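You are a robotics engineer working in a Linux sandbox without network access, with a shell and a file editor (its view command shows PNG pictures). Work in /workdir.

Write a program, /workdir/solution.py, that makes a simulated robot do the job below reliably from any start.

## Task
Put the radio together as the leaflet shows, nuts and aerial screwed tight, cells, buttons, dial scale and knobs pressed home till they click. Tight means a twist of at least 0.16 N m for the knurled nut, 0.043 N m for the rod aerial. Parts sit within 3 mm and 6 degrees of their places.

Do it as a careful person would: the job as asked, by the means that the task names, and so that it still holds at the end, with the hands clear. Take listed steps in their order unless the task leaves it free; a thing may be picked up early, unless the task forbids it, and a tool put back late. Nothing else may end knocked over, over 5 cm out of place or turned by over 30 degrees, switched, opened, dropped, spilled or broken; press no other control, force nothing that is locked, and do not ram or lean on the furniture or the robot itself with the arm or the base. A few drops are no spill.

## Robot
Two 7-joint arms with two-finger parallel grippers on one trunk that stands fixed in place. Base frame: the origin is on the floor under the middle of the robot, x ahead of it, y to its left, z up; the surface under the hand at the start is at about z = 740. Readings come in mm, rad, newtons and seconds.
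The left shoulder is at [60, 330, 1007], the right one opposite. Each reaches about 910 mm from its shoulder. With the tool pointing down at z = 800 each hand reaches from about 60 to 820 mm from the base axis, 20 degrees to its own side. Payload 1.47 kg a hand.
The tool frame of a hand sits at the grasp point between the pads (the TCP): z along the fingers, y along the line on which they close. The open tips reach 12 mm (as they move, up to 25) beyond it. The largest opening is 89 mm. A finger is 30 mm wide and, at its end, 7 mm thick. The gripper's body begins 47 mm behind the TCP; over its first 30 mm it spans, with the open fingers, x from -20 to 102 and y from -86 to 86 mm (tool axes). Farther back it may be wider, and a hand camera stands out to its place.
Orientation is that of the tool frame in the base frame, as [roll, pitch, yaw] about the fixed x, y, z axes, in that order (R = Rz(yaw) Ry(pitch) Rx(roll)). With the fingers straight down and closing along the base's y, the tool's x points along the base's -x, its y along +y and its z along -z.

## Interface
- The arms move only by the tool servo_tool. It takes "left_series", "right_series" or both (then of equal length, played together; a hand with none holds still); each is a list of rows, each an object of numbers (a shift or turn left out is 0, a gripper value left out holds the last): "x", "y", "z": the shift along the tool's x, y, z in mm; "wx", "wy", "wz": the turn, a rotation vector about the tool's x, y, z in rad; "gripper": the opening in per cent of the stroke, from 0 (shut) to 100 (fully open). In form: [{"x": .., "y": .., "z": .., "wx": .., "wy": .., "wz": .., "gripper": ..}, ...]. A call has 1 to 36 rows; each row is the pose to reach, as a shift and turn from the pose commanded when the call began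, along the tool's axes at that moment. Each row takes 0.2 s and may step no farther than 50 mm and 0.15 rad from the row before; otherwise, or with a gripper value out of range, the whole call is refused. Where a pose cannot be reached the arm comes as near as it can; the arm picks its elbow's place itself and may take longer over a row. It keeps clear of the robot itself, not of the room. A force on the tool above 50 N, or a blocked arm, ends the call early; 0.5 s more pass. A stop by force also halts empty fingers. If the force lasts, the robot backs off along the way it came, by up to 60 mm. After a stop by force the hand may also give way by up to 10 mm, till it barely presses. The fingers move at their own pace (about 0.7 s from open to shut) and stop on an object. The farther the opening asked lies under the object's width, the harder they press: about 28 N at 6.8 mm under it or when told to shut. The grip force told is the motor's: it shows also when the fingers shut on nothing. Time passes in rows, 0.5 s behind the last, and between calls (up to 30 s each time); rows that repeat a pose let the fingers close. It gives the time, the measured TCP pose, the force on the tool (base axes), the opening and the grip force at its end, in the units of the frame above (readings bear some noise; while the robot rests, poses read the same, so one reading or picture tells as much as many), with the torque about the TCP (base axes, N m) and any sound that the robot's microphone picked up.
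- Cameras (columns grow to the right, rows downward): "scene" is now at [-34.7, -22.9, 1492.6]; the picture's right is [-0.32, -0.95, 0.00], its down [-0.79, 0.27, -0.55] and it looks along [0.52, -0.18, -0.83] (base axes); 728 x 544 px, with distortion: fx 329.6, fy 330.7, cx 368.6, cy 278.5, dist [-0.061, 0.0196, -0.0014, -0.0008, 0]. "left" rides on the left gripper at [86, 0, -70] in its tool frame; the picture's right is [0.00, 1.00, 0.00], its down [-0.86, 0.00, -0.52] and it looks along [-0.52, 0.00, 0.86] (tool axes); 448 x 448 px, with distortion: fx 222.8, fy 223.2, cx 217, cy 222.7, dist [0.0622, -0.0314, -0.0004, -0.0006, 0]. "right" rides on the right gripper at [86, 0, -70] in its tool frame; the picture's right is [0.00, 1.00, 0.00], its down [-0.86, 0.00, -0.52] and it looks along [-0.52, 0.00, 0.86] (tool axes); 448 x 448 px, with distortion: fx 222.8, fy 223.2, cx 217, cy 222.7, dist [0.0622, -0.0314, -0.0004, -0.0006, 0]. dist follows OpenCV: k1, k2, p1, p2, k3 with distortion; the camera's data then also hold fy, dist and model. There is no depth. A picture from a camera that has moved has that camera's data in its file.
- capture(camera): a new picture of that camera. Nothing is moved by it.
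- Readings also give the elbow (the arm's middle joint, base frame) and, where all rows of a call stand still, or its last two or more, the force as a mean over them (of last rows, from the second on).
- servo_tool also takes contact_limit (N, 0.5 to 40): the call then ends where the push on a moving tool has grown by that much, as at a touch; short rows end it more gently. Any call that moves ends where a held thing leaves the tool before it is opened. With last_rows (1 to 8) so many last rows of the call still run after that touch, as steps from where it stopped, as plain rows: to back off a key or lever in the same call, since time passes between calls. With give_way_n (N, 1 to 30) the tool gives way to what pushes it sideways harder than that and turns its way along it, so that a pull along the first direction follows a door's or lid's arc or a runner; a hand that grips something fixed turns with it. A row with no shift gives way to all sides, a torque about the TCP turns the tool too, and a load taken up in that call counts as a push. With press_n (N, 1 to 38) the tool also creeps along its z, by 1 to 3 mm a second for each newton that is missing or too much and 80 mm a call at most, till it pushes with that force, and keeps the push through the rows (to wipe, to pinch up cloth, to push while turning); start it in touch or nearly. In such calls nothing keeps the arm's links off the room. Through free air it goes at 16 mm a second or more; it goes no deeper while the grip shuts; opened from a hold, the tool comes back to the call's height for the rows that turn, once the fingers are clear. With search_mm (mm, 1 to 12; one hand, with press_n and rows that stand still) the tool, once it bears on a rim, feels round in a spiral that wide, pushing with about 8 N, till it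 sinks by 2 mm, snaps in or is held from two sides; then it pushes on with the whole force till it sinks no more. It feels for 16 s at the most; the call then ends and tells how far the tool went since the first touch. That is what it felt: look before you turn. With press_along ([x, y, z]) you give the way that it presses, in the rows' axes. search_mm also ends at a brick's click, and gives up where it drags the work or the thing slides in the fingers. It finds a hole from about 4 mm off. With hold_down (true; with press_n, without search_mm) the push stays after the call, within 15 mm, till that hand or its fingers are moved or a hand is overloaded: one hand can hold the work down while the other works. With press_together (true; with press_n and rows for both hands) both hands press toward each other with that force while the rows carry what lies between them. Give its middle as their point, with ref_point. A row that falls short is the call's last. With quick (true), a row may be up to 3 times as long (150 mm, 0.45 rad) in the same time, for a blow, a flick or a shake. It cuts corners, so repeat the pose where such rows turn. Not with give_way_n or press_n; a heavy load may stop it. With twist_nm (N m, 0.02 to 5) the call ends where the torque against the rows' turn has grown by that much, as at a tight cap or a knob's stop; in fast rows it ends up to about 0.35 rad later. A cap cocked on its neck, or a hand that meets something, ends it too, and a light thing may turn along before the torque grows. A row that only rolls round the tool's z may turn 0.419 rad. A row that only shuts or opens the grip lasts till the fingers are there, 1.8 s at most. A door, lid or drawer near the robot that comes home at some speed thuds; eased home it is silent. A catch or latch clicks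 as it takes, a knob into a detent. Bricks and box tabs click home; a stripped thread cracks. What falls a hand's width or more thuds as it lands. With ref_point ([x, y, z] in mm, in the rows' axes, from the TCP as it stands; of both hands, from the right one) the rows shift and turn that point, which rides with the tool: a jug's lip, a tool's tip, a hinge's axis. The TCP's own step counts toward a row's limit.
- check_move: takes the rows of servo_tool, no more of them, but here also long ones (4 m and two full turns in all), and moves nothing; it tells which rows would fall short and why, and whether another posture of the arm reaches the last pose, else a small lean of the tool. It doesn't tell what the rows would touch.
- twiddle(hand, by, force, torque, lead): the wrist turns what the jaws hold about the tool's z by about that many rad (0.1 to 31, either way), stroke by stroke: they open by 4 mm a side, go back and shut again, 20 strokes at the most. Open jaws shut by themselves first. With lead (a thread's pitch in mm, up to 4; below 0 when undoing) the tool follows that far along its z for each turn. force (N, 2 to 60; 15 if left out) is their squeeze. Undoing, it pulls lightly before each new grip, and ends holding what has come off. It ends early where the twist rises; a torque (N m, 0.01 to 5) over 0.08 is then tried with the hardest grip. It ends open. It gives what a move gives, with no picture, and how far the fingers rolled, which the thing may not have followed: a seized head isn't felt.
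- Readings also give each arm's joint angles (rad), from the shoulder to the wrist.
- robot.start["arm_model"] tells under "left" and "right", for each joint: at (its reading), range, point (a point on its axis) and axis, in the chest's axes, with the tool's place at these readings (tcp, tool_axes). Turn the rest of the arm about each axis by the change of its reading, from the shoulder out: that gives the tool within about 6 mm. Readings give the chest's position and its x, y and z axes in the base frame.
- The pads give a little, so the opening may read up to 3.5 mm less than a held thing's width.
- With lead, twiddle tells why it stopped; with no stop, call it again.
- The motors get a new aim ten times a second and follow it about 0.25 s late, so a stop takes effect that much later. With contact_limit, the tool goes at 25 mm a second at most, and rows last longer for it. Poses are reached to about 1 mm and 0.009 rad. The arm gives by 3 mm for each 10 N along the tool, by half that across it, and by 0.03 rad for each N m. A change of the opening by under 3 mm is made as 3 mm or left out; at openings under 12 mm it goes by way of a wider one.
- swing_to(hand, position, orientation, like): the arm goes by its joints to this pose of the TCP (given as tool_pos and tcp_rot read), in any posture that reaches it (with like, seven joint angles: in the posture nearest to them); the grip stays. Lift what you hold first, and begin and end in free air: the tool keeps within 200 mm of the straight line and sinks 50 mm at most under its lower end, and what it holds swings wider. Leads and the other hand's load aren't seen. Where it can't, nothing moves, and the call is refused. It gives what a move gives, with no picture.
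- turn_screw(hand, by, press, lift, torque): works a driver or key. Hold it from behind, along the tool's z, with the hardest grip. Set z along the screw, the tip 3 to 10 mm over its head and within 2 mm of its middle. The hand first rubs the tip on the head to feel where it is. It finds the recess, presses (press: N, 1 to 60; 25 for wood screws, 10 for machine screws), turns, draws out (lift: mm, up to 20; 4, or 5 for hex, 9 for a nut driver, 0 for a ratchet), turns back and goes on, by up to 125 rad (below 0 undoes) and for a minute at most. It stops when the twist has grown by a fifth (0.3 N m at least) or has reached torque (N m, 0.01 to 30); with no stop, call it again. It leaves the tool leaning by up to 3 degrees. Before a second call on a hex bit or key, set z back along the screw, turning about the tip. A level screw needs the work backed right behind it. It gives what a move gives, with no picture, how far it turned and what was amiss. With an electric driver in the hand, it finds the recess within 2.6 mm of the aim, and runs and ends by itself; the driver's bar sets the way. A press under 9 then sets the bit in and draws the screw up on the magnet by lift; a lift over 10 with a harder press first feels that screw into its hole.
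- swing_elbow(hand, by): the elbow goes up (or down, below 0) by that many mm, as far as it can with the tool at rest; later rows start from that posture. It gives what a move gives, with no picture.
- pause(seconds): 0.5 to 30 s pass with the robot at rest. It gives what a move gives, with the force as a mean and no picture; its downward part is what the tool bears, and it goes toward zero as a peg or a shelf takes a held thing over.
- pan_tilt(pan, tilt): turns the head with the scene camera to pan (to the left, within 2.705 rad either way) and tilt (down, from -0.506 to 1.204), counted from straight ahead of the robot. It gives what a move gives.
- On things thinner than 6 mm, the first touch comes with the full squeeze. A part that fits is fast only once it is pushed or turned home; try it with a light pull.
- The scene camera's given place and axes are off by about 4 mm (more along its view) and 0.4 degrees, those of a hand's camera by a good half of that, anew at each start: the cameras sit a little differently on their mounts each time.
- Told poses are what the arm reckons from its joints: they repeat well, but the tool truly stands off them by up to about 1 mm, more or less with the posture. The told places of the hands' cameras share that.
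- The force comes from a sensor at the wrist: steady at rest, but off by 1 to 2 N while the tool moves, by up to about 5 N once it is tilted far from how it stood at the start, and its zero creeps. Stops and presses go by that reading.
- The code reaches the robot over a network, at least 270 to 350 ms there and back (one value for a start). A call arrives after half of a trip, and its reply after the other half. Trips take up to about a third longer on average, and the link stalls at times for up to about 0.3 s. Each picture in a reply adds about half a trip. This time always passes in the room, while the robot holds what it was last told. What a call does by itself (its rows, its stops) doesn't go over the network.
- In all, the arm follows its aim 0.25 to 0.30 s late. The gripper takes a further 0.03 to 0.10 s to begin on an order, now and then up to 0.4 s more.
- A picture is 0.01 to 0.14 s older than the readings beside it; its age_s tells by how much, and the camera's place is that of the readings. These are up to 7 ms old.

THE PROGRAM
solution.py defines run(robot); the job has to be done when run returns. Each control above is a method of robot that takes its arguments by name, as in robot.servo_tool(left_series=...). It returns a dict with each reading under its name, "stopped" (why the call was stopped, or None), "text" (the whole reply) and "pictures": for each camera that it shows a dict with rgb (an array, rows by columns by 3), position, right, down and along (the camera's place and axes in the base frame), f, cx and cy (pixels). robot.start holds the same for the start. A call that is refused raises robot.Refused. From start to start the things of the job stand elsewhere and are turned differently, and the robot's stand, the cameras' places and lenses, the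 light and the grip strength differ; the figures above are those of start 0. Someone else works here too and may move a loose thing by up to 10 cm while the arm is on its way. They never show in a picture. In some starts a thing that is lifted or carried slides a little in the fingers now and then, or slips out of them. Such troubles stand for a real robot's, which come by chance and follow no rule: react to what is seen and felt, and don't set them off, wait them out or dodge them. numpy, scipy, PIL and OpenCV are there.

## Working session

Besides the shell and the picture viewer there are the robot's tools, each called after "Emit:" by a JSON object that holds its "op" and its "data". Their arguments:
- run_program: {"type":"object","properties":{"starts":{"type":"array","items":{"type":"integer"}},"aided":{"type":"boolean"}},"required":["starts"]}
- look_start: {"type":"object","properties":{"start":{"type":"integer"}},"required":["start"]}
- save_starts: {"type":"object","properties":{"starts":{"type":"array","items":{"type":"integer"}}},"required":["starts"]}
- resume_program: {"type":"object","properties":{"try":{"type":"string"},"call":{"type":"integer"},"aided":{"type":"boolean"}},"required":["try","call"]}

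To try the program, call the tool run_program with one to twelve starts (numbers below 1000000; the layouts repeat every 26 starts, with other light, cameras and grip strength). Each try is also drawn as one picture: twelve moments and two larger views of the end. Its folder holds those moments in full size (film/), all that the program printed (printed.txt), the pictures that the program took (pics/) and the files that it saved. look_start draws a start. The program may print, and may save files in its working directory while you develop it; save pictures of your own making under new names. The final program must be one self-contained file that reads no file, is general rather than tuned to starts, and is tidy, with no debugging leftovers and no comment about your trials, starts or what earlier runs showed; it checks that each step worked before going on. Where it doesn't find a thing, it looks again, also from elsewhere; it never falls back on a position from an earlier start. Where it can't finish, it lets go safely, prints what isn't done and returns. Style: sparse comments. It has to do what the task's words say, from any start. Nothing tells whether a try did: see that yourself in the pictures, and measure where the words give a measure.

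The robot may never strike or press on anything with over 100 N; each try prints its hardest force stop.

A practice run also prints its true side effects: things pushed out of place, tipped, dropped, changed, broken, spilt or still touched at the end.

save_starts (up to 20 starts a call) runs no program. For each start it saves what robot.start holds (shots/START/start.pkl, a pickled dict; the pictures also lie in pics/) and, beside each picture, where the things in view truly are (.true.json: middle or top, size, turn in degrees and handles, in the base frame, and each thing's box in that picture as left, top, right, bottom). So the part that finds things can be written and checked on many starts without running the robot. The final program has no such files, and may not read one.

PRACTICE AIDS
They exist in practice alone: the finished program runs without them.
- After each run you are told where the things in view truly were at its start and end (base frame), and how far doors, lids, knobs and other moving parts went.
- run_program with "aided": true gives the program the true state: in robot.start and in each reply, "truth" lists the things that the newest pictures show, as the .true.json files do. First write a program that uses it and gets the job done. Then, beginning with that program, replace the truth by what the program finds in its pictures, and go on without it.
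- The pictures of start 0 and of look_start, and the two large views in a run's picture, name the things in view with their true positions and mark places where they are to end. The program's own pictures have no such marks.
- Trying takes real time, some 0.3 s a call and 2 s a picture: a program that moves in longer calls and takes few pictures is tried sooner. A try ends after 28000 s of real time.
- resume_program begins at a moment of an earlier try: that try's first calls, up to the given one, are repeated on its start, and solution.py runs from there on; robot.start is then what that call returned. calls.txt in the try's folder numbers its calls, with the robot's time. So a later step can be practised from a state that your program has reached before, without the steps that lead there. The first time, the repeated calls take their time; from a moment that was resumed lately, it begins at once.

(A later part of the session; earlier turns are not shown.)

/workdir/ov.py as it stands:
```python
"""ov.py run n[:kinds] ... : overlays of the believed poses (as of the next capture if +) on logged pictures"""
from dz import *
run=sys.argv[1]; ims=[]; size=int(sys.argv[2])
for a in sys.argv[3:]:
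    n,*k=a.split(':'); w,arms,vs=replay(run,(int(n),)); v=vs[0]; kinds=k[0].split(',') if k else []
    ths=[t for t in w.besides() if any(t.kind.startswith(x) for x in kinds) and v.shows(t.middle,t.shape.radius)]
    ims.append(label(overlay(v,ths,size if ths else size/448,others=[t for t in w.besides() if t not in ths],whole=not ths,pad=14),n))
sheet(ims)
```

```bash
cd /workdir && cat src/50_vision.py
```

```text
# ---------------------------------------------------------------- seeing

RANDOM = np.random.default_rng(0)
OPPONENTS = np.float32([[0.4, 1, 0], [0.45, -1, -1], [0.15, 0, 1]])


class Thing:
    def __init__(self, kind, T=None, shape=None):
        self.kind, self.shape, self.pose = kind, shape or shape_of(kind), T
        self.mounted, self.quality, self.seat = False, 0.0, None

    @property
    def middle(self):
        return apply(self.pose, self.shape.middle)


def lowest(thing):
    return apply(thing.pose, thing.shape.corners)[:, 2].min()


def racked(thing):
    return thing.kind in BOARDS and thing.pose[2, 2] > 0.95


def upside_down(thing):
    return thing.pose @ pose(2 * thing.shape.middle[2] * Z) @ turn(X, 180)


def likelihood(colours, material):
    """Density of log colours under a material, which shade darkens and highlights wash out."""
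    mean, spread = np.array(COLOURS[material][:3], np.float32), np.array(COLOURS[material][3:], np.float32)
    hue = mean[1:] - NEUTRAL
    along = unit(hue) if np.linalg.norm(hue) > 0.1 else np.array([1, 0])
    axes = np.array([[1, 0, 0], [0, *along], [0, -along[1], along[0]]]).T / spread
    distance = np.square((colours - mean) @ axes.astype(np.float32)) @ np.ones(3, np.float32)
    return (1 + distance / 8) ** -5.5 / (15 * spread.prod())


class View:
    """A hand camera's picture, with its edges, its colours and the pixels that are spoken for."""

    def __init__(self, arm, picture):
        self.arm, self.rgb, self.opening = arm, picture['rgb'], round(max(arm.width, 0))
        self.told = pose(picture['position'], rot(rotvec(np.transpose([picture[k] for k in ('right', 'down', 'along')]))))
        arm.eyes.append(apply(inv(arm.tool), picture['position']))
        self.tool = self.told @ inv(pose(np.mean(arm.eyes, 0), MOUNT[:3, :3]))
        self.focal, self.centre = np.float32([picture['f'], picture['fy']]), np.float32([picture['cx'], picture['cy']])
        self.lens = [float(k) for k in picture['dist'][:4]]
        smooth = cv2.GaussianBlur(self.rgb.astype(np.float32), (0, 0), 0.6)
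        root = np.sqrt(smooth / 255 + 0.02)
        self.gx, self.gy = cv2.Scharr(root, -1, 1, 0) / 32, cv2.Scharr(root, -1, 0, 1) / 32
        self.fingers = self.silhouette(fingers(self.opening).solids, self.tool, 7)
        self.fingers[381:] = 1
        self.colours = np.log((smooth / self.table_colour(smooth) + 0.06) / 1.06) @ OPPONENTS
        self.blank = (smooth.max(2) > 240) | (np.abs(self.colours - (-1.1, 0, 0)) < (0.35, 0.06, 0.06)).all(2)  # glare or deep shade
        self.on_table = 0.3 * likelihood(self.colours, 'table') + 0.12
        self.decks, self.behind, self.maps = [], self.on_table, {}
        self.cover([])

    @property
    def pose(self):
        return self.told @ self.arm.mount

    def table_colour(self, image):
        """The table's colour here: the cast is the camera's own, the exposure changes from picture to picture."""
        colours = np.log(image[:256:4, ::4].reshape(-1, 3) + 1) @ OPPONENTS
        if self.arm.cast is None:
            purple = colours[:, 1] + 0.5 * colours[:, 2]
            self.arm.cast = np.median(colours[purple < np.percentile(purple, 20) + 0.1], axis=0)
        green = colours[(np.abs(colours - self.arm.cast) < (0.6, 0.05, 0.05)).all(1)]
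        brightness = np.percentile(green[:, 0], 60) if len(green) > 200 else self.arm.cast[0]
        return np.exp(np.float32([brightness, *self.arm.cast[1:]]) @ np.linalg.inv(OPPONENTS))

    def pixels(self, local):
        x, y = (local[..., k] / np.maximum(local[..., 2], 5) for k in (0, 1))
        k1, k2, p1, p2 = self.lens
        r2 = np.minimum(x * x + y * y, 2.2)
        scale = 1 + r2 * (k1 + k2 * r2) + 2 * (p1 * y + p2 * x)
        return np.stack([x * scale + p2 * r2, y * scale + p1 * r2], -1) * self.focal + self.centre

    def project(self, points):
        return self.pixels(apply(inv(self.pose), points))

    def rays(self, pixels):
        flat = (pixels - self.centre) / self.focal
        for _ in range(3):
            flat = flat + (pixels - self.pixels(np.c_[flat, np.ones(len(flat))] * 100)) / self.focal
        return np.c_[flat, np.ones(len(flat))] @ self.pose[:3, :3].T

    def table_points(self, pixels):
        rays, eye = self.rays(pixels), self.pose[:3, 3]
        return eye + rays * (TABLE - eye[2]) / np.minimum(rays[:, 2:], -0.01)

    def draw(self, image, solids, T):
        to_camera = inv(self.pose) @ T
        for points, _ in solids:
            local = apply(to_camera, points)
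            if local[:, 2].max() > 20:
                cv2.fillConvexPoly(image, cv2.convexHull(np.round(self.pixels(local)).astype(np.int32)), 1)

    def silhouette(self, solids, T, blur):
        mask = np.zeros(self.rgb.shape[:2], np.uint8)
        self.draw(mask, solids, T)
        return cv2.dilate(mask, np.ones((blur, blur)))

    def cover(self, things, bare=()):
        """Leaves the fingers, the room and known things out of searches; the tray and bare decks count as background."""
        height, width = self.fingers.shape
        room = self.arm.world.from_edge(self.table_points(np.mgrid[2:height:4, 2:width:4].reshape(2, -1).T[:, ::-1])) < 16
        mask = np.zeros_like(self.fingers)
        for thing in things:
            if thing not in bare and self.shows(thing.middle, thing.shape.radius):
                self.draw(mask, COVERS.get(thing.kind, thing.shape.solids), thing.pose)
        self.taken = self.fingers | cv2.resize(room.reshape(height // 4, -1).astype(np.uint8), (width, height)) | cv2.dilate(mask, np.ones((5, 5)))
        decks = [thing for thing in things if thing.kind == 'tray' or thing in bare]
        if decks != self.decks:
            self.decks, self.behind, self.maps = decks, self.on_table + self.on_decks(decks), {}

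    def on_decks(self, decks):
        """For each pixel, the density of its colour if it shows the topmost deck there."""
        density = 0
        for deck in sorted(decks, key=lowest):
            solids = GROUNDS.get(deck.kind, deck.shape.solids)
            density = density * cv2.dilate(1 - self.silhouette(solids, deck.pose, 1), np.ones((7, 7)))
            for material in COLOURS.keys() & {material for _, material in solids}:
                mask = self.silhouette([solid for solid in solids if solid[1] == material], deck.pose, 11)
                density = density + mask * likelihood(self.colours, material) * (0.33 if material == 'wood' else 0.7)
        return density

    def shows(self, point, radius=0):
        x, y, z = apply(inv(self.pose), point)
        return max(abs(x), abs(y)) < z + 1.4 * radius

    def evidence(self, material):
        """For each pixel, how much more it looks like the material than like what things lie on."""
        if material not in self.maps:
            ratio = np.log((likelihood(self.colours, material) + 0.03) / self.behind)
            self.maps = dict([*self.maps.items()][-7:] + [(material, np.clip(ratio, 2 * self.blank - 2, 2).astype(np.float32))])
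        return self.maps[material]

    def blobs(self, material, radius):
        """The free pixels of a material, without areas of it that are far too large for a part of that radius."""
        mask = (self.evidence(material) > 0.7) & (self.taken == 0)
        size = int(4.5 * radius * self.focal[0] / (self.pose[2, 3] - TABLE))
        return np.argwhere(mask & (cv2.blur(mask.astype(np.float32), (size, size)) < 0.3 + radius / 200))[:, ::-1]

    def lookup(self, image, pixels):
        """Values at pixels, and which of those are free; 0 elsewhere."""
        size = np.array(self.taken.shape[::-1])
        index = np.clip(pixels + 0.5, 0, size - 1).astype(np.int32)
        column, row = index[..., 0], index[..., 1]
        free = (column > 0) & (row > 0) & (column < size[0] - 1) & (self.taken[row, column] == 0)
        return image[row, column] * free, free

    def score(self, shape, poses, samples):
        """For each pose of a shape: the colour evidence summed over it, its free pixels and all its pixels."""
        to_camera = (inv(self.pose) @ poses).astype(np.float32)
        R, p = to_camera[:, :3, :3].transpose(0, 2, 1), to_camera[:, None, :3, 3]
        local, normal = shape.face[:samples].astype(np.float32) @ R + p, shape.normal[:samples].astype(np.float32) @ R
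        area = np.maximum(-np.einsum('ijk,ijk->ij', local, normal), 0) / np.maximum(local[..., 2], 20) ** 3
        area *= self.focal.prod() * shape.area / area.shape[1] * WEIGHTS[shape.material[:samples]]
        pixels, total, seen = self.pixels(local), 0, 0
        for k in np.unique(shape.material[:samples]):
            if MATERIALS[k] in COLOURS:
                chosen = shape.material[:samples] == k
                values, free = self.lookup(self.evidence(MATERIALS[k]), pixels[:, chosen])
                total, seen = total + (values * area[:, chosen]).sum(1), seen + (free * area[:, chosen]).sum(1)
        return np.array([total, seen, area.sum(1)])

    def visible_edges(self, shape, T, others):
        """Indices of the edge samples that nothing hides."""
        eye = self.pose[:3, 3]
        index = shape.edges_seen(apply(inv(T), eye))
        pixels = self.project(apply(T, shape.edge[index]))
        index = index[(pixels > 3).all(1) & (pixels < (self.rgb.shape[1] - 4, 384)).all(1)]
        sight = apply(T, shape.middle) - eye
        for other, U in [(fingers(self.opening), self.tool)] + [(thing.shape, thing.pose) for thing in others]:
            offset = apply(U, other.middle) - eye
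            aside = offset - sight * np.clip(offset @ sight / (sight @ sight), 0, 1)
            if len(index) and np.linalg.norm(aside) < other.radius + shape.radius:
                index = index[~other.hides(apply(inv(U) @ T, shape.edge[index]), apply(inv(U), eye))]
        return index

    def match(self, camera, points, along, window):
        """Normals of projected edge samples, how far along them the picture's edges lie, their strength and length."""
        local = apply(inv(camera), points)
        at = self.pixels(local)
        tangent = (self.pixels(local + 0.01 * along @ camera[:3, :3]) - at) * 100
        normal, steps = unit(tangent)[:, ::-1] * (1, -1), np.arange(-window - 0.5, window + 0.6, 0.5)
        line = (at[:, None] + steps[:, None] * normal[:, None]).astype(np.float32)
        gx, gy = (cv2.remap(g, line, None, cv2.INTER_CUBIC) for g in (self.gx, self.gy))
        nx, ny = normal.T[:, :, None, None].astype(np.float32)
        across, lengthwise = np.linalg.norm(gx * nx + gy * ny, axis=2), np.linalg.norm(gx * ny - gy * nx, axis=2)
        inner = across[:, 1:-1]
        peaks = (inner >= across[:, :-2]) & (inner > across[:, 2:]) & (inner > 1.5 * lengthwise[:, 1:-1])
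        merit = peaks * np.sqrt(inner) * np.exp(-1.1 * (steps[1:-1] / window) ** 2)
        best = merit.argmax(1) + 1
        a, b, c = (across[np.arange(len(best)), best + k] for k in (-1, 0, 1))
        offset = steps[best] + 0.25 * (a - c) / np.minimum(a - 2 * b + c, -1e-9)
        pull = np.c_[normal * self.focal, -(normal * (at - self.centre)).sum(1)] / local[:, 2:] @ camera[:3, :3].T
        return pull, offset, (merit.max(1) > 0) * b * b / (b * b + 0.018 ** 2), np.minimum(np.linalg.norm(tangent, axis=1), 4)


def fit(things, views, others=(), windows=(3, 2, 1.5, 1.2), freedom=(5, 5, 5, 0.3, 0.3, 0.3), calibrate=False, sway=0.3, axes=np.eye(3)):
    """Moves the things so that their edges lie on the pictures' edges, and returns the share of each one's that does.

    The cameras may sway a little from their told places; with calibrate, their common mount is corrected too."""
    arm, first = views[0].arm, 6 * len(things) + 6
    spread = np.r_[np.tile(freedom, len(things)), np.repeat((4, 0.006) if calibrate else (1e-4, 1e-7), 3),
                   np.tile(np.repeat((sway, sway / 300), 3), len(views))]
    total, edges = np.zeros(len(spread)), {}
    for count, window in enumerate(windows):
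        H, g, rows = np.diag(spread ** -2.0), -total / spread ** 2, []
        for (t, thing), (v, view) in itertools.product(enumerate(things), enumerate(views)):
            shape, T = thing.shape, thing.pose
            if count % 2 == 0:
                hiding = [other for other in (*things, *others) if other is not thing]
                edges[t, v] = view.visible_edges(shape, T, hiding) if view.shows(thing.middle, shape.radius) else []
            index = edges[t, v]
            if len(index):
                camera, points = nudged(view.pose, total[first + 6 * v:][:6]), apply(T, shape.edge[index])
                pull, offset, strength, length = view.match(camera, points, shape.along[index] @ T[:3, :3].T * shape.edge_length[index, None], window)
                swing, R = np.cross(points - camera[:3, 3], pull), camera[:3, :3]
                J = np.c_[pull @ axes, np.cross(points - thing.middle, pull) @ axes, -pull @ R, -swing @ R, -pull, -swing]
                rows.append((t, np.r_[6 * t:6 * t + 6, first - 6:first, first + 6 * v:first + 6 * v + 6], J, offset, strength * length, length))
        step = np.zeros(len(spread))
        for _ in range(4):
            A, b = H.copy(), g.copy()
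            for _, columns, J, offset, weight, _ in rows:
                weighted = J.T * (weight / (1 + ((offset - J @ step[columns]) / (0.3 * window)) ** 2))
                A[np.ix_(columns, columns)] += weighted @ J
                b[columns] += weighted @ offset
            step = np.linalg.solve(A, b)
        total += step
        for t, thing in enumerate(things):
            thing.pose = nudged(thing.pose @ pose(thing.shape.middle), (step[6 * t:6 * t + 6].reshape(2, 3) @ axes.T).ravel()) @ pose(-thing.shape.middle)
        arm.mount = arm.mount @ nudged(np.eye(4), step[first - 6:first])
    found, whole = np.zeros(len(things)), np.full(len(things), 10.0)
    for t, columns, J, offset, weight, length in rows:
        found[t] += weight @ np.exp(-0.5 * ((offset - J @ step[columns]) / 0.6) ** 2)
        whole[t] += length.sum()
    return found / whole


def scatter(poses, shape, spread):
    """Random variations of poses, turned about the shape's middle."""
    steps = RANDOM.normal(size=(len(poses), 6)) * spread
    varied = poses.copy()
    varied[:, :3, :3] = rot(steps[:, 3:]) @ poses[:, :3, :3]
    varied[:, :3, 3] += steps[:, :3] + (poses[:, :3, :3] - varied[:, :3, :3]) @ shape.middle
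    return varied


def climb(shape, poses, views, spread, rounds=7, crowd=40, samples=200):
    """Moves each pose to where the pictures' colours suit the shape best."""
    for k in range(rounds):
        tried = scatter(np.repeat(poses, crowd, 0), shape, np.asarray(spread) * 0.72 ** k)
        tried[::crowd] = poses
        merit = sum(view.score(shape, tried, samples)[0] for view in views).reshape(-1, crowd)
        best = tried.reshape(-1, crowd, 4, 4)[np.arange(len(poses))[:, None], np.argsort(-merit, axis=1)[:, :4]]
        poses = best.mean(1)
        poses[:, :3, :3] = rot(rotvec(poses[:, :3, :3]))
        poses[:, :3, 3] += (best[..., :3, :3].mean(1) - poses[:, :3, :3]) @ shape.middle
    return poses


def colour_fit(thing, views):
    """Mean colour evidence over a thing, and from 0 to 1 whether enough of it shows."""
    total, seen, whole = np.hstack([view.score(thing.shape, thing.pose[None], 600) for view in views])
    return total.sum() / (seen.sum() + 15), seen.sum() / (seen.sum() + 40) * min(0.55 + (seen / (whole + 1)).max(), 1)


def spill(thing, views):
    """The share of a thing's surroundings that has its main colours too, as it would have inside something larger."""
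    alike, whole = 0, 10
    materials = [MATERIALS[k] for k in np.flatnonzero(np.bincount(thing.shape.material) > 0.2 * len(thing.shape.material))]
    for view in views:
        if view.shows(thing.middle, thing.shape.radius):
            mask = view.silhouette(thing.shape.solids, thing.pose, 5)
            ring = (cv2.dilate(mask, np.ones((7, 7))) > mask) & (view.taken == 0)
            alike += np.any([view.evidence(m)[ring] > 1 for m in materials if m in COLOURS], axis=0).sum()
            whole += ring.sum()
    return alike / whole


def judge(thing, views, edges):
    """How well the pictures bear out a thing's pose, from 0 to about 0.8."""
    colour, shown = colour_fit(thing, views)
    return edges * np.clip(colour + 1, 0, 2.2) / 2.2 * shown * np.clip(1.1 - 1.5 * spill(thing, views), 0, 1)


def redness(kind, T, views):
    """Above 0 where the pictures show a part's red patch where this pose has it, below 0 where they show that it isn't there."""
    points, normal, limit = TELLS[kind]
    points, votes = apply(T, points), 0
    for view in views:
        squareness = unit(view.pose[:3, 3] - points.mean(0)) @ T[:3, :3] @ normal
        if squareness > 0.18 and view.shows(points.mean(0), 50):
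            red, free = view.lookup(view.colours[..., 1], view.project(points))
            votes += min(2 * squareness, 1) * np.mean(free * np.clip(red - limit, -0.3, 0.3))
    return votes


def facing(thing, views):
    """Above 0 where the pictures show a two-way part the right way round, below 0 where they show it reversed."""
    return redness(thing.kind, thing.pose, views) - redness(thing.kind, thing.pose @ turn(Z, 180), views)


def blank_side(T, views):
    """Whether the pictures are sharp enough for the line along the dial scale's face, and do not show it."""
    points, contrasts = apply(T, [[(x, y, 3.5) for y in np.arange(-3.5, 3.6, 0.5)] for x in range(-24, 25, 3)]), []
    for view in views:
        sight = view.pose[:3, 3] - T[:3, 3]
        brightness, free = view.lookup(view.colours[..., 0], view.project(points))
        if sight @ T[:3, 2] / (sight @ sight) > 1 / 330 and free.all(1).sum() > 4:
            profile = brightness[free.all(1)].mean(0)
            contrasts.append((np.minimum(profile[:-8], profile[8:]) - profile[4:-4]).max())
    return max(contrasts, default=1) < 0.05


def board_way(thing, views, before):
    """The one of a bare board's four look-alike poses that has the components where they are seen, or else the one it had."""
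    ends = np.eye(4), pose(Z * thing.shape.high[2]) @ turn(Y, 180)

    def votes(T):
        facing_views = [view for view in views if unit(view.pose[:3, 3] - thing.middle) @ T[:3, 1] < -0.3 and view.shows(thing.middle)]
        return sum(view.lookup(view.evidence(colour), view.project(apply(T, box(x - 1.5, x + 1.5, -10, -8, z - 1.5, z + 1.5))))[0].mean() - 0.3
                   for view in facing_views for x, z, colour in COMPONENTS[thing.kind]) - (0 if before is None else gap(T, before)[1] / 400)

    return max((thing.pose @ end @ S for end in ends for S in spins(Z, 2)), key=votes)


def bore_down(thing, views):
    """Above 0 where the pictures show a bore in a cap's foot or none in its top, below 0 where it is the other way round."""
    votes = 0
    for view, (sign, z) in itertools.product(views, ((1, 0), (-1, thing.shape.high[2]))):
        squareness = -sign * unit(view.pose[:3, 3] - apply(thing.pose, Z * z)) @ thing.pose[:3, 2]
        if squareness > 0.35 and view.shows(thing.middle):
            core, rim = (view.lookup(view.colours[..., 0], view.project(apply(thing.pose, lathe((r, z)))))[0] for r in (1, 5.5))
            votes += sign * squareness * np.clip(np.percentile(rim, 30) - core.mean() - 0.15, -0.15, 0.15)
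    return votes


def settle(thing, views, others, tilt=0.0):
    """Fits and judges a thing that may lean by about so much, or lies flat on the ground."""
    freedom = (5, 5, 4, tilt, tilt, 0.2) if tilt else (5, 5, 0.1 if thing.shape.radius > 80 else 1, 1e-3, 1e-3, 0.2)
    if racked(thing):
        freedom = (5, 5, 0.1, 0.03, 1e-3, 0.2)
    windows = (10, 8, 6, 5, 4, 3, 2, 1.2) if thing.shape.radius > 150 else (6, 5, 4, 3, 2, 1.2) if thing.shape.radius > 35 else (4, 3, 2, 1.2)
    thing.quality = judge(thing, views, fit([thing], views, others, windows, freedom, axes=levelled(thing.pose)[:3, :3])[0])
    return thing


def resting_poses(kind, material, views, world, inside, count, lean):
    """Random poses that put the part on the ground under pixels of a material: upright, or with a lean lying any way."""
    shape = shape_of(kind)
    faces = shape.face[shape.material == MATERIALS.index(material)]
    pixels = [view.blobs(material, shape.radius) for view in views]
    pixels = [p[RANDOM.integers(len(p), size=min(10 * len(p), 9000))] if len(p) else p for p in pixels]
    rays = np.concatenate([view.rays(p) for view, p in zip(views, pixels)])
    eyes = np.concatenate([np.tile(view.pose[:3, 3], (len(p), 1)) for view, p in zip(views, pixels)])
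    n = len(rays)
    if not n:
        return np.zeros((0, 4, 4))
    rests = np.array([align(up, Z) for up in (UPS[kind][0], *UPS[kind])] if lean else [np.eye(3)])
    leaning = RANDOM.normal(size=(n, 3)) * (lean, lean, 0) * (RANDOM.random((n, 1)) < 0.5)
    headings = RANDOM.uniform(*(HEADINGS.get(kind, (-180, 180)) if not lean else (-180, 180)), (n, 1))
    R = rot(leaning) @ rot(headings * DEG * Z) @ rests[RANDOM.integers(len(rests), size=n)]
    spot = np.einsum('nij,nj->ni', R, faces[RANDOM.integers(len(faces), size=n)])
    height = spot[:, 2] - (R[:, 2] @ shape.corners[::len(shape.corners) // 150 + 1].T).min(1)
    level = RANDOM.choice(world.levels(kind), n)
    at = eyes + rays * ((height + level - eyes[:, 2]) / np.minimum(rays[:, 2], -0.05))[:, None]
    agreed = sum(view.lookup(view.evidence(material), view.project(at))[0] for view in views)
    poses = np.tile(np.eye(4), (n, 1, 1))
    poses[:, :3, :3], poses[:, :3, 3] = R, at - spot
    ground = world.ground(at - spot + R @ shape.middle, kind)
    borne = (level > ground - 4) & ((level < ground + 4) | (ground > ALOFT))
    return RANDOM.permutation(poses[inside(at - spot) & (agreed > 0.7) & borne])[:count]


def search(kind, views, world, inside, others, hints=(), count=1500, keep=6, lean=0.0):
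    """Candidates for a part with their qualities, best first."""
    shape = shape_of(kind)
    materials = [material for k, (_, material) in enumerate(SOLIDS[kind]) if k == 0 or material == 'label']
    poses = np.concatenate([resting_poses(kind, material, views, world, inside, count, lean) for material in materials])
    size, upright = shape.radius, not lean and (shape.radius > 95 or kind in BOARDS)
    chosen = list(hints)
    if len(poses):
        merit = sum(view.score(shape, poses, 60)[0] for view in views)
        middles = poses[:, :3, :3] @ shape.middle + poses[:, :3, 3]
        while len(chosen) < keep + len(hints) and merit.max() > 0:
            best = merit.argmax()
            chosen.append(poses[best])
            near = np.linalg.norm(middles - middles[best], axis=1) < size
            merit[near] *= 0.6
            merit[near & (np.einsum('nij,ij->n', poses[:, :3, :3], poses[best, :3, :3]) > 2.7)] = 0
    showing = [view for view in views if any(view.shows(T[:3, 3], size) for T in chosen)]
    if not showing:
        return []
    tilt = 0 if upright else lean / 2
    poses = climb(shape, np.array(chosen), showing, (size / 6, size / 6, 8 * tilt, tilt, tilt, 0.25), *((11, 30, 500) if upright else (7, 40, 200)))
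    found = []

    def weigh(T, tilt):
        thing = Thing(kind, T)
        if colour_fit(thing, views)[0] > -0.5 and not any(np.abs(apply(T, shape.corners) - apply(U.pose, shape.corners)).max() < 1.5 for U in found):
            settle(thing, views, others, tilt)
            sunk = world.ground(apply(thing.pose, shape.corners), kind, thing.middle[2]) - apply(thing.pose, shape.corners)[:, 2]
            top = world.ground(thing.middle, kind)
            thing.quality *= np.clip(1.1 - sunk.max() / 20, 0, 1) * (thing.middle[2] > top - 5 if top > ALOFT else sunk.max() > -22)
            found.append(thing)
            found.sort(key=lambda find: -find.quality)

    for T in [*hints, *poses]:
        weigh(T, 0 if upright else tilt + 0.05)
    for _ in range(6 if lean and found else 0):
        weigh(scatter(found[0].pose[None], shape, np.repeat((1 + size / 50, 0.07), 3))[0], 0.3)
    return found
```

```bash
cd /workdir && sed -n 236,420p src/90_job.py
```

```text
            hand.open_to(max(hold.opening, 30))
            views, over = self.look_over(hand, thing, tool, upward(tool))
            if not self.locate(thing, views) and not still:
                if not self.locate(thing, views[-1:], 120):
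                    self.hunt(thing)
                hold, still = plan(None), np.linalg.norm(thing.middle - before) < 5
                continue
            hold, still = plan(tool), False
            if hold and hold.hand is hand and max(gap(hold.tool, tool)) < 25:
                break
        else:
            raise Trouble(f'the {thing.kind} does not stay in sight')
        above = shifted(hold.tool, upward(hold.tool) * (over - 12))
        try:
            hand.approach(above, hold.opening)
            if hand.leant or hand.touch(hold.tool, 5) > 2.5 + 1.5 * self.world.doubt ** 2:
                raise Trouble(f'the {hand.side} hand met something over the {thing.kind}')
            hand.close_on(thing, hold)
        except Trouble:
            self.world.failures.append(hold.tool)
            hand.open_to(hold.opening)
            hand.glide(above)
            raise
        return hand

    def loose_hold(self, thing, near=None, ignore=()):
        offers = loose_offers(thing)
        return min(filter(None, (hand.best_hold(offers, near, None, ignore) for hand in self.hands)), key=lambda hold: hold.cost, default=None)

    def fetch(self, step, ignore=()):
        """Carries a part that cannot be taken as it lies to a free spot where it can; returns whether a hand got at it."""
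        thing = step.thing
        print('  fetch', thing.kind, len(ignore) * 'ANYHOW')  # dev
        hand = self.grasp(thing, lambda near: self.loose_hold(thing, near, ignore))
        if hand:
            hand.lift()
            self.set_down(hand)
        return bool(hand)

    def rough_hold(self, thing):
        offers = rough_offers(thing, heading(self.world.first('chassis').pose[:3, 0]))
        offers = [offer for offer in offers if self.right.clearance([shifted(offer[1], 3 * Z)], round(offer[3]) + 8, [thing], 2) > 1.5]
        return min(filter(None, (hand.best_hold(offers) for hand in self.hands)), key=lambda hold: hold.cost, default=None)

    def drag_out(self, thing):
        """Pulls a part that lies too close to the radio into the open; returns whether a hand got at it."""
        hold = lowest(thing) < ALOFT and self.rough_hold(thing)
        if not hold:
            return False
        hand, above = hold.hand, shifted(hold.tool, 40 * Z)
        ways = [S[:3, 0] for S in spins(Z, 24) if hand.clearance([shifted(hold.tool, 3 * Z + S[:3, 0] * d) for d in (15, 30, 50)], hold.opening, [thing], 2) > 0]
        way = 50 * max(ways, key=lambda way: sum(self.world.room(apply(thing.pose, thing.shape.corners) + way * d, thing).min() for d in (15, 50)), default=0 * Z)
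        print('  drag', hand.side, round(hold.width, 1), round(leaning(hold.tool)), way)  # dev
        hand.open_to(hold.opening)
        hand.go(above)
        self.world.failures.append(hold.tool)
        if hand.touch(hold.tool, 4) < 2.5:
            hand.servo([hand.aim] * 2, max(hold.width - 8, 0))
            hand.touch(shifted(hand.aim, way + 2 * Z), 8)
            hand.let_go(hold.opening)
            thing.pose = shifted(thing.pose, (hand.tool - hold.tool)[:3, 3] * (1, 1, 0))
        hand.glide(shifted(hand.aim, 40 * Z))
        return True

    def best_sweep(self, thing):
        """The hand, its first pose and the shift that push a part from the radio's side into the open, or None."""
        chassis, points, offers = self.world.first('chassis'), apply(thing.pose, thing.shape.corners), []
        for way in (unit((chassis.pose @ S)[:3, 0] * (1, 1, 0)) for S in spins(Z, 12)):
            length = next(d for d in itertools.count(30, 10) if chassis.shape.distance(apply(inv(chassis.pose), points + way * d)).min() > 20)
            room = [self.world.room(points + way * d, thing).min() for d in range(0, length + 1, 5)]
            if min(room) > min(room[0], 0) - 2.5:
                offers += [(cost + length / 60 - way[0] / 3, T, way * (length + 5)) for cost, T in sweeps(thing, way)]
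        for _, T, shift in sorted(offers, key=lambda offer: offer[0] + self.world.doubt * RANDOM.random() / 2):
            path = [shifted(T, Z * height + shift * share) for height in (0, 40) for share in np.linspace(0, 1, 8)]
            if self.right.clearance(path, 0, [thing], 0.8) > 0.7:
                for hand in self.hands:
                    if np.isfinite(hand.solve(path)[1]).all():
                        return hand, T, shift
        return None

    def sweep_out(self, thing):
        """Pushes a part that lies too close to the radio into the open; returns whether a hand got at it."""
        sweep = lowest(thing) < ALOFT and self.best_sweep(thing)
        if not sweep:
            return False
        hand, start, shift = sweep
        print('  sweep', hand.side, start[:3, 3], start[:3, 2], start[:3, 0], shift)  # dev
        hand.open_to(0)
        hand.go(shifted(start, 40 * Z))
        if hand.touch(start, 3, 3) < 2.5:
            hand.touch(shifted(hand.aim, shift), 6)
            thing.pose = shifted(thing.pose, unit(shift) * max(0, (hand.tool - start)[:3, 3] @ unit(shift) - 5))
        hand.glide(shifted(hand.aim, 40 * Z))
        return True

    def clear_round(self, thing):
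        """Moves one of the loose parts next to a thing away; returns whether there was one to be had."""
        steps = [step for step in self.steps if step.thing in self.world.besides(thing) and not step.thing.mounted]
        gaps = [step.thing.shape.distance(apply(inv(step.thing.pose) @ thing.pose, thing.shape.corners)).min() for step in steps]
        return any(self.fetch(steps[k]) for k in np.argsort(gaps) if gaps[k] < 25 + 15 * self.world.doubt)

    def dig_out(self, step):
        """For a part that offers no hold: looks closer, moves a neighbour away, feels for it among the tray's racks, drags or sweeps it out."""
        thing = step.thing
        *_, views = self.hand_at(thing.middle).look_round(thing.middle, 160 + thing.shape.radius, 3, [thing])
        if not (self.locate(thing, views) and self.fetch(step) or self.clear_round(thing)
                or self.fetch(step, [self.world.first('tray')]) or self.drag_out(thing) or self.sweep_out(thing)):
            raise Trouble(f'no hand can get at the {thing.kind}')

    def make_room(self, step):
        """Moves a part out of the way early where the finished radio would box it in."""
        chassis, thing = self.world.first('chassis'), step.thing
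        if thing.pose is None or chassis.shape.distance(apply(inv(chassis.pose), [thing.middle]))[0] > 120 + thing.shape.radius:
            return
        now = self.loose_hold(thing)
        chassis.shape = shape_of('radio')
        later = self.loose_hold(thing)
        chassis.shape = shape_of('chassis')
        print('  room', thing.kind, now and round(now.cost, 1), later and round(later.cost, 1))  # dev
        if now and (not later or later.cost > now.cost + 2.5):
            self.fetch(step)

    def free_spots(self, thing, hands):
        """Places on the table with their costs, roomy ones that the hands reach well first."""
        spots = np.array([(x, y, TABLE) for x in range(270, 710, 30) for y in range(-780, 300, 30)], float)
        cost = np.maximum(70 + thing.shape.radius - self.world.room(spots, thing), 0) / 15 + np.linalg.norm(spots[:, :2] - (400, -150), axis=1) / 300
        for hand in hands:
            cost += np.minimum(hand.solve([tool_pose(spot + 40 * Z) for spot in spots])[1], 20)
        return [(cost[k], spots[k]) for k in np.argsort(cost)]

    def set_down(self, hand):
        """Puts the held part on the table, if it can be so that the next grip takes it to its place."""
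        thing = hand.held
        step = next(step for step in self.steps if step.thing is thing)
        seatings, ways = self.seatings(step), ways_down(thing, hand.grip)
        if not ways:
            return
        _, way, rest = ways[0]
        options = [(cost, pose(spot) @ yaw) for cost, spot in self.free_spots(thing, self.hands if thing.kind in PASSED else {hand, self.right})[:40] for yaw in spins(Z, 12)]
        costs = hand.solve([T @ way @ inv(hand.grip) for _, T in options])[1] + [cost for cost, _ in options]
        if thing.kind in ROLLERS or thing.kind in ROUND and abs(rest[2, 2]) < 0.5:
            # It is not to roll toward the table's near edge.
            costs += [3 * abs((T @ rest)[0, 1]) for _, T in options]
        chosen, held = None, hand.held
        spots = (options[k][1] for k in np.argsort(costs)[:np.isfinite(costs).sum()])
        for spot in itertools.islice((T for T in spots if self.world.room(apply(T @ rest, thing.shape.face[:200]), thing).min() > 12), 40):
            if hand.clearance([shifted(spot @ way @ inv(hand.grip), Z * height) for height in (8, 30)], hand.width + 16, limit=6) > 4:
                chosen = spot if chosen is None else chosen
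                hand.held, thing.pose = None, spot @ rest
                useful = self.first_hold(step, thing.pose, seatings)
                hand.held, thing.pose = held, hand.tool @ hand.grip
                if useful:
                    chosen = spot
                    break
        if chosen is None:
            raise Trouble(f'there is no room to put the {thing.kind} down')
        target = chosen @ way @ inv(hand.grip)
        hand.go(shifted(target, Z * 30))
        hand.glide(shifted(target, Z * 14))
        hand.touch(shifted(target, -1.0 * Z), 2.5, 2)
        hand.let_go(hand.width + 16)
        thing.pose = chosen @ rest
        hand.glide(shifted(hand.aim, Z * (thing.shape.radius + 25)))

    def hand_over(self, step, seatings):
        """The left hand turns the part in the air, and the right one takes it from there."""
        left, right, thing = self.left, self.right, step.thing
        givers = [tool_pose((450, y, 960), azimuth, pitch) @ turn(Z, roll) @ pose(-apply(left.grip, thing.shape.middle))
                  for y in (-40, -160) for azimuth in range(-150, 1, 30) for pitch in (40, 60, 80, 95) for roll in (0, 90, 180, 270)]
        ways = meetings(step, seatings, left.grip, left.width)
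        options = [(cost + strain, T, hold, S) for T, strain in zip(givers, left.solve(givers)[1]) if np.isfinite(strain)
                   for cost, hold, S in ways if leaning(T @ left.grip @ S @ hold) < 105]
        takers = [T @ left.grip @ S @ hold for _, T, hold, S in options]
        costs = [option[0] for option in options] + sum(right.solve([T @ pose(offset) for T in takers])[1] for offset in ((0, 0, 0), (-40, 0, -100))) / 2 if options else []
        if not np.isfinite(costs).any():
            raise Trouble(f'the hands cannot pass the {thing.kind} between them')
        _, giver, hold, S = options[np.argmin(costs)]
        print('  meet', costs.min(), giver[:3, 3], giver[:3, 2], giver[:3, 0], takers[np.argmin(costs)][:3, [2, 0]].T.ravel())  # dev
        right.rest()
        left.go(giver)
        thing.pose, left.grip = thing.pose @ S, left.grip @ S
        right.open_to(step.width + 18)
        views, over = self.look_over(right, thing, thing.pose @ hold, -(thing.pose @ hold)[:3, 2])
        left.check_load(left.call('pause', seconds=0.5))
        before = thing.pose
```

```bash
cd /workdir && cat show.sh; ./show.sh 053_start104 2 2 | cut -c1-170 | head -70
```

```text
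#!/bin/bash
# show.sh run [from] [to]: compact view of dev.txt (ALL=1 shows plain moves too)
f=$(ls -d runs/$1* | head -1)/dev.txt
awk -v a="$2" -v b="$3" 'on&&b!=""&&index($0,b){print;exit} a==""||index($0,a){on=1} on' $f | grep -v '^STEP' | if [ -n "$CAP" ]; then cat; else grep -v '\] capture'; fi |
 sed -e "s/hardest press of base, trunk or arm so far: [0-9]* N//; s/stops so far: [0-9]*//; s/ | *$/ /; s/contact_limit/cl/; s/[{}',]//g; s/  */ /g; s/stopped in row \([0-9]*\) ([a-z]* hand): the force on the tool changed by as much as was asked.*got/TOUCH \1/; s/; the commanded pose is now//; s/\[ /[/g; s/ \]/]/g" |
 if [ -n "$ALL" ]; then cat; else grep -v '^ \[[0-9]*\] .* w [-0-9.]* $'; fi | cut -c1-${W:-220}
```

```bash
cd /workdir && CAP=1 W=150 ./show.sh 053_start104 "=== 2" "=== 3" | head -70
```

```text
=== 2 amplifier at call 187
 [192] capture right
 [194] capture right
 [196] capture right
 locate amplifier True 0.63 [654.58 -10.65 782.96] moved [1.82 1.63 -1.23] tilt 4.1 
 DROP amplifier [-92.86 37.5 171.94]
 [203] 396.8 servo r 2 g10 [602.5 -197.4 954.4] F [0.4 -0.3 0.6] w 9.9 heard: thud
amplifier: test drop
 [208] capture right
 locate amplifier False
 [212] capture right
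 locate amplifier False
 [216] capture right
 locate amplifier True 0.44 [611.29 -108.17 754.57] moved [15.99 83.53 4.57] tilt 98.3 
 fetch amplifier 
 [221] capture right
 [223] capture right
 locate amplifier False
 locate amplifier True 0.51 [610.75 -108.32 754.43] moved [-0.54 -0.15 -0.15] tilt 98.3 
 [225] capture right
 [227] capture right
 locate amplifier False
 [246] capture left
 [248] capture left
 locate amplifier True 0.77 [301.62 -31.41 745.15] moved [1.62 -1.41 0.] tilt 90.0 
 meet 0.789674506624293 [465.04 -31.32 973.03] [-0.56 -0.32 -0.77] [0.66 0.38 -0.64] [0.66 0.38 -0.64 0.5 -0.87 -0.]
 UNFREE [-14 -14 -14 -14 -14 -14 -14 -13]
 [259] capture right
 [261] capture right
 [263] capture right
 passed [-1.61 5.55 -0.4 82.64 31.71 23.52]
 [273] capture right
 load kept 0.64 [0. -0.03 0. 1.41 -0. -1.48]
 radio 0.59 [-0.2 0.19 0.17 -0.56]
 [276] capture right
 load kept 0.55 [0. 0.05 0. 0.03 0. -0.92]
 radio 0.6 [-0.03 -0.32 0.21 1.86]
 at entry 0 0 [0.09 0.09 0.15 0.26 1.37 2.31]
 [278] 531.7 servo r 16 cl: 5 [554.0 -321.9 854.7] F [-0.1 -0.3 0.7] w 1.5 TOUCH 5
 [279] 533.2 servo r 14 cl: 5 [553.8 -321.7 854.6] F [0.1 0.0 0.8] w 1.5 TOUCH 4
 down 24.9 [-0.41 0.38 24.94 2.25 -3.64 2.33] [0.1 0. 0.8]
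 [282] capture right
 load kept 0.54 [0. 0. 0. 0.52 0. -1.04]
 radio 0.6 [-0.07 -0.22 -0.12 -0.43]
 at entry 1.2 0 [1.64 -0.19 -0.52 -5.82 -0.89 -6.23]
 [284] 539.0 servo r 16 cl: 5 [553.5 -323.4 854.7] F [0.0 0.0 0.5] w 1.5 TOUCH 6
 [285] 540.5 servo r 14 cl: 5 [553.8 -323.0 854.6] F [0.1 0.2 0.3] w 1.5 TOUCH 4
 down 25.1 [0.64 0.49 25.08 -4.84 -3.9 -6.22] [0.1 0.2 0.3]
 [288] capture right
 load kept 0.56 [0. 0.03 0. 0.15 0. -0.77]
 radio 0.6 [0.1 0.05 0.02 -1.]
 at entry -1.2 0 [-0.42 -0.2 0.06 -0.01 3.03 4.54]
 [291] 547.3 servo r 16 cl: 5 [554.2 -321.2 854.7] F [-0.2 0.1 0.5] w 1.5 TOUCH 5
 [292] 548.7 servo r 14 cl: 5 [554.2 -321.1 854.7] F [0.0 0.1 0.2] w 1.5 TOUCH 3
 down 25.2 [-1.23 0.59 25.15 -0.01 3.03 4.54] [0. 0.1 0.2]
 [295] capture right
 load kept 0.56 [0. -0.03 0. -0.3 -0. -0.5]
 radio 0.6 [0.1 0.1 0.05 0.76]
 at entry 0 1 [0.34 -1.28 -0.11 0.17 3.49 4.27]
 [298] 555.5 servo r 16 cl: 5 [552.7 -322.5 854.6] F [-0.3 -0.2 0.7] w 1.5 TOUCH 5
 [299] 557.0 servo r 14 cl: 5 [552.6 -322.2 854.6] F [-0.2 -0.3 0.5] w 1.5 TOUCH 3
 down 25.0 [0.03 -0.89 24.99 2.16 -1.52 3.3] [-0.2 -0.3 0.5]
 [302] capture right
 load kept 0.65 [0. 0.05 0. -0.42 0. -0.01]
 radio 0.59 [-0.01 -0.21 -0.08 0.38]
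 at entry 0 -1 [-0.59 1.22 -0.41 6.27 5.58 -5.11]
 [305] 563.8 servo r 16 cl: 5 [555.2 -322.1 854.8] F [-0.5 -0.3 1.0] w 1.5 TOUCH 6
 [306] 565.2 servo r 14 cl: 5 [555.2 -322.0 854.8] F [-0.2 -0.3 0.9] w 1.5 TOUCH 3
 down 25.3 [-0.49 1.61 25.29 3.28 5.6 -7.11] [-0.2 -0.3 0.9]
 [309] capture right
```

```bash
cd /workdir && python3 ov.py 053_start104 448 248 261 263 273 276 302; grep -E "^  (down|passed|locate|fetch|meet)|^amp" runs/053_start104/dev.txt | awk '/down/{printf "%s ", $2; next} {print ""; print}' | grep -v '^$' | cut -c1-140 | sed -n 14,60p
```

```text
  meet 0.8048110231567316 [ 434.95 -133.93  955.61] [ 0.43 -0.75 -0.5 ] [ 0.25 -0.43  0.87] [-0.25  0.43 -0.87  0.43 -0.75 -0.5 ]
  passed [ 0.46  1.6   0.87  6.71 -5.44  1.91]
-0.5 
  locate amplifier True 0.63 [654.58 -10.65 782.96] moved [ 1.82  1.63 -1.23] tilt 4.1 
amplifier: test drop
  locate amplifier False
  locate amplifier False
  locate amplifier True 0.44 [ 611.29 -108.17  754.57] moved [15.99 83.53  4.57] tilt 98.3 
  fetch amplifier 
  locate amplifier False
  locate amplifier True 0.51 [ 610.75 -108.32  754.43] moved [-0.54 -0.15 -0.15] tilt 98.3 
  locate amplifier False
  locate amplifier True 0.77 [301.62 -31.41 745.15] moved [ 1.62 -1.41  0.  ] tilt 90.0 
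  meet 0.789674506624293 [465.04 -31.32 973.03] [-0.56 -0.32 -0.77] [ 0.66  0.38 -0.64] [ 0.66  0.38 -0.64  0.5  -0.87 -0.  ]
  passed [-1.61  5.55 -0.4  82.64 31.71 23.52]
24.9 25.1 25.2 25.0 25.3 25.4 10.9 25.1 24.9 25.0 24.6 
amplifier: the amplifier does not go in
25.0 24.8 24.8 24.9 24.8 25.1 24.6 25.2 24.7 24.7 24.8 
amplifier: the amplifier does not go in
24.8 24.7 24.3 24.6 24.3 24.6 24.0 24.6 23.9 24.3 24.4 
amplifier: the amplifier does not go in
24.3 24.6 24.0 23.9 23.7 24.1 11.6 23.7 23.9 24.0 24.1 
amplifier: the amplifier does not go in
23.9 24.0 23.9 24.1 24.1 24.2 23.6 24.1 23.9 24.3 23.7 
amplifier: the amplifier does not go in
24.1 23.9 23.8 24.0 24.0 24.1 23.7 24.1 24.0 23.9 23.9 
amplifier: the amplifier does not go in
24.0 23.9 23.7 23.8 24.0 23.9 11.2 24.0 23.8 24.3 23.5 
amplifier: the amplifier does not go in
23.8 24.0 23.8 24.0 24.0 23.9 11.3 23.6 23.8 23.9 23.9 
amplifier: the amplifier does not go in
  locate tuner True 0.65 [657.02 -79.61 777.98] moved [ 3.42  8.4  -0.02] tilt 3.1 
  locate tuner True 0.49 [ 526.98 -318.63  763.64] moved [-15.55  -5.73   2.49] tilt 101.1 BARE
  locate tuner True 0.51 [ 527.41 -319.29  768.45] moved [-15.12  -6.39   7.3 ] tilt 102.8 BARE
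  fetch tuner 
  locate tuner True 0.58 [ 527.04 -319.45  768.42] moved [-0.37 -0.16 -0.04] tilt 102.8 BARE
  locate tuner True 0.55 [ 526.14 -319.37  768.15] moved [-0.91  0.08  7.31] tilt 102.8 BARE
  locate tuner True 0.55 [ 526.27 -319.65  768.37] moved [-0.77 -0.2   7.53] tilt 102.8 BARE
  fetch tuner 
  locate tuner True 0.57 [ 526.32 -320.59  768.09] moved [ 0.05 -0.94 -0.28] tilt 102.8 BARE
  locate tuner True 0.53 [ 526.46 -319.49  768.29] moved [0.14 1.09 7.41] tilt 102.8 BARE
  locate tuner True 0.57 [ 526.44 -319.46  768.44] moved [0.12 1.12 7.56] tilt 102.8 BARE
  fetch tuner 
  locate tuner True 0.64 [ 526.14 -319.65  768.51] moved [-0.3  -0.18  0.07] tilt 102.8 BARE
  locate tuner True 0.51 [ 530.02 -324.33  787.39] moved [-22.81 -27.06  26.45] tilt 40.3 BARE
  locate tuner True 0.36 [ 529.66 -323.2   787.05] moved [-23.17 -25.94  26.11] tilt 40.3 BARE
  fetch volume knob 
```

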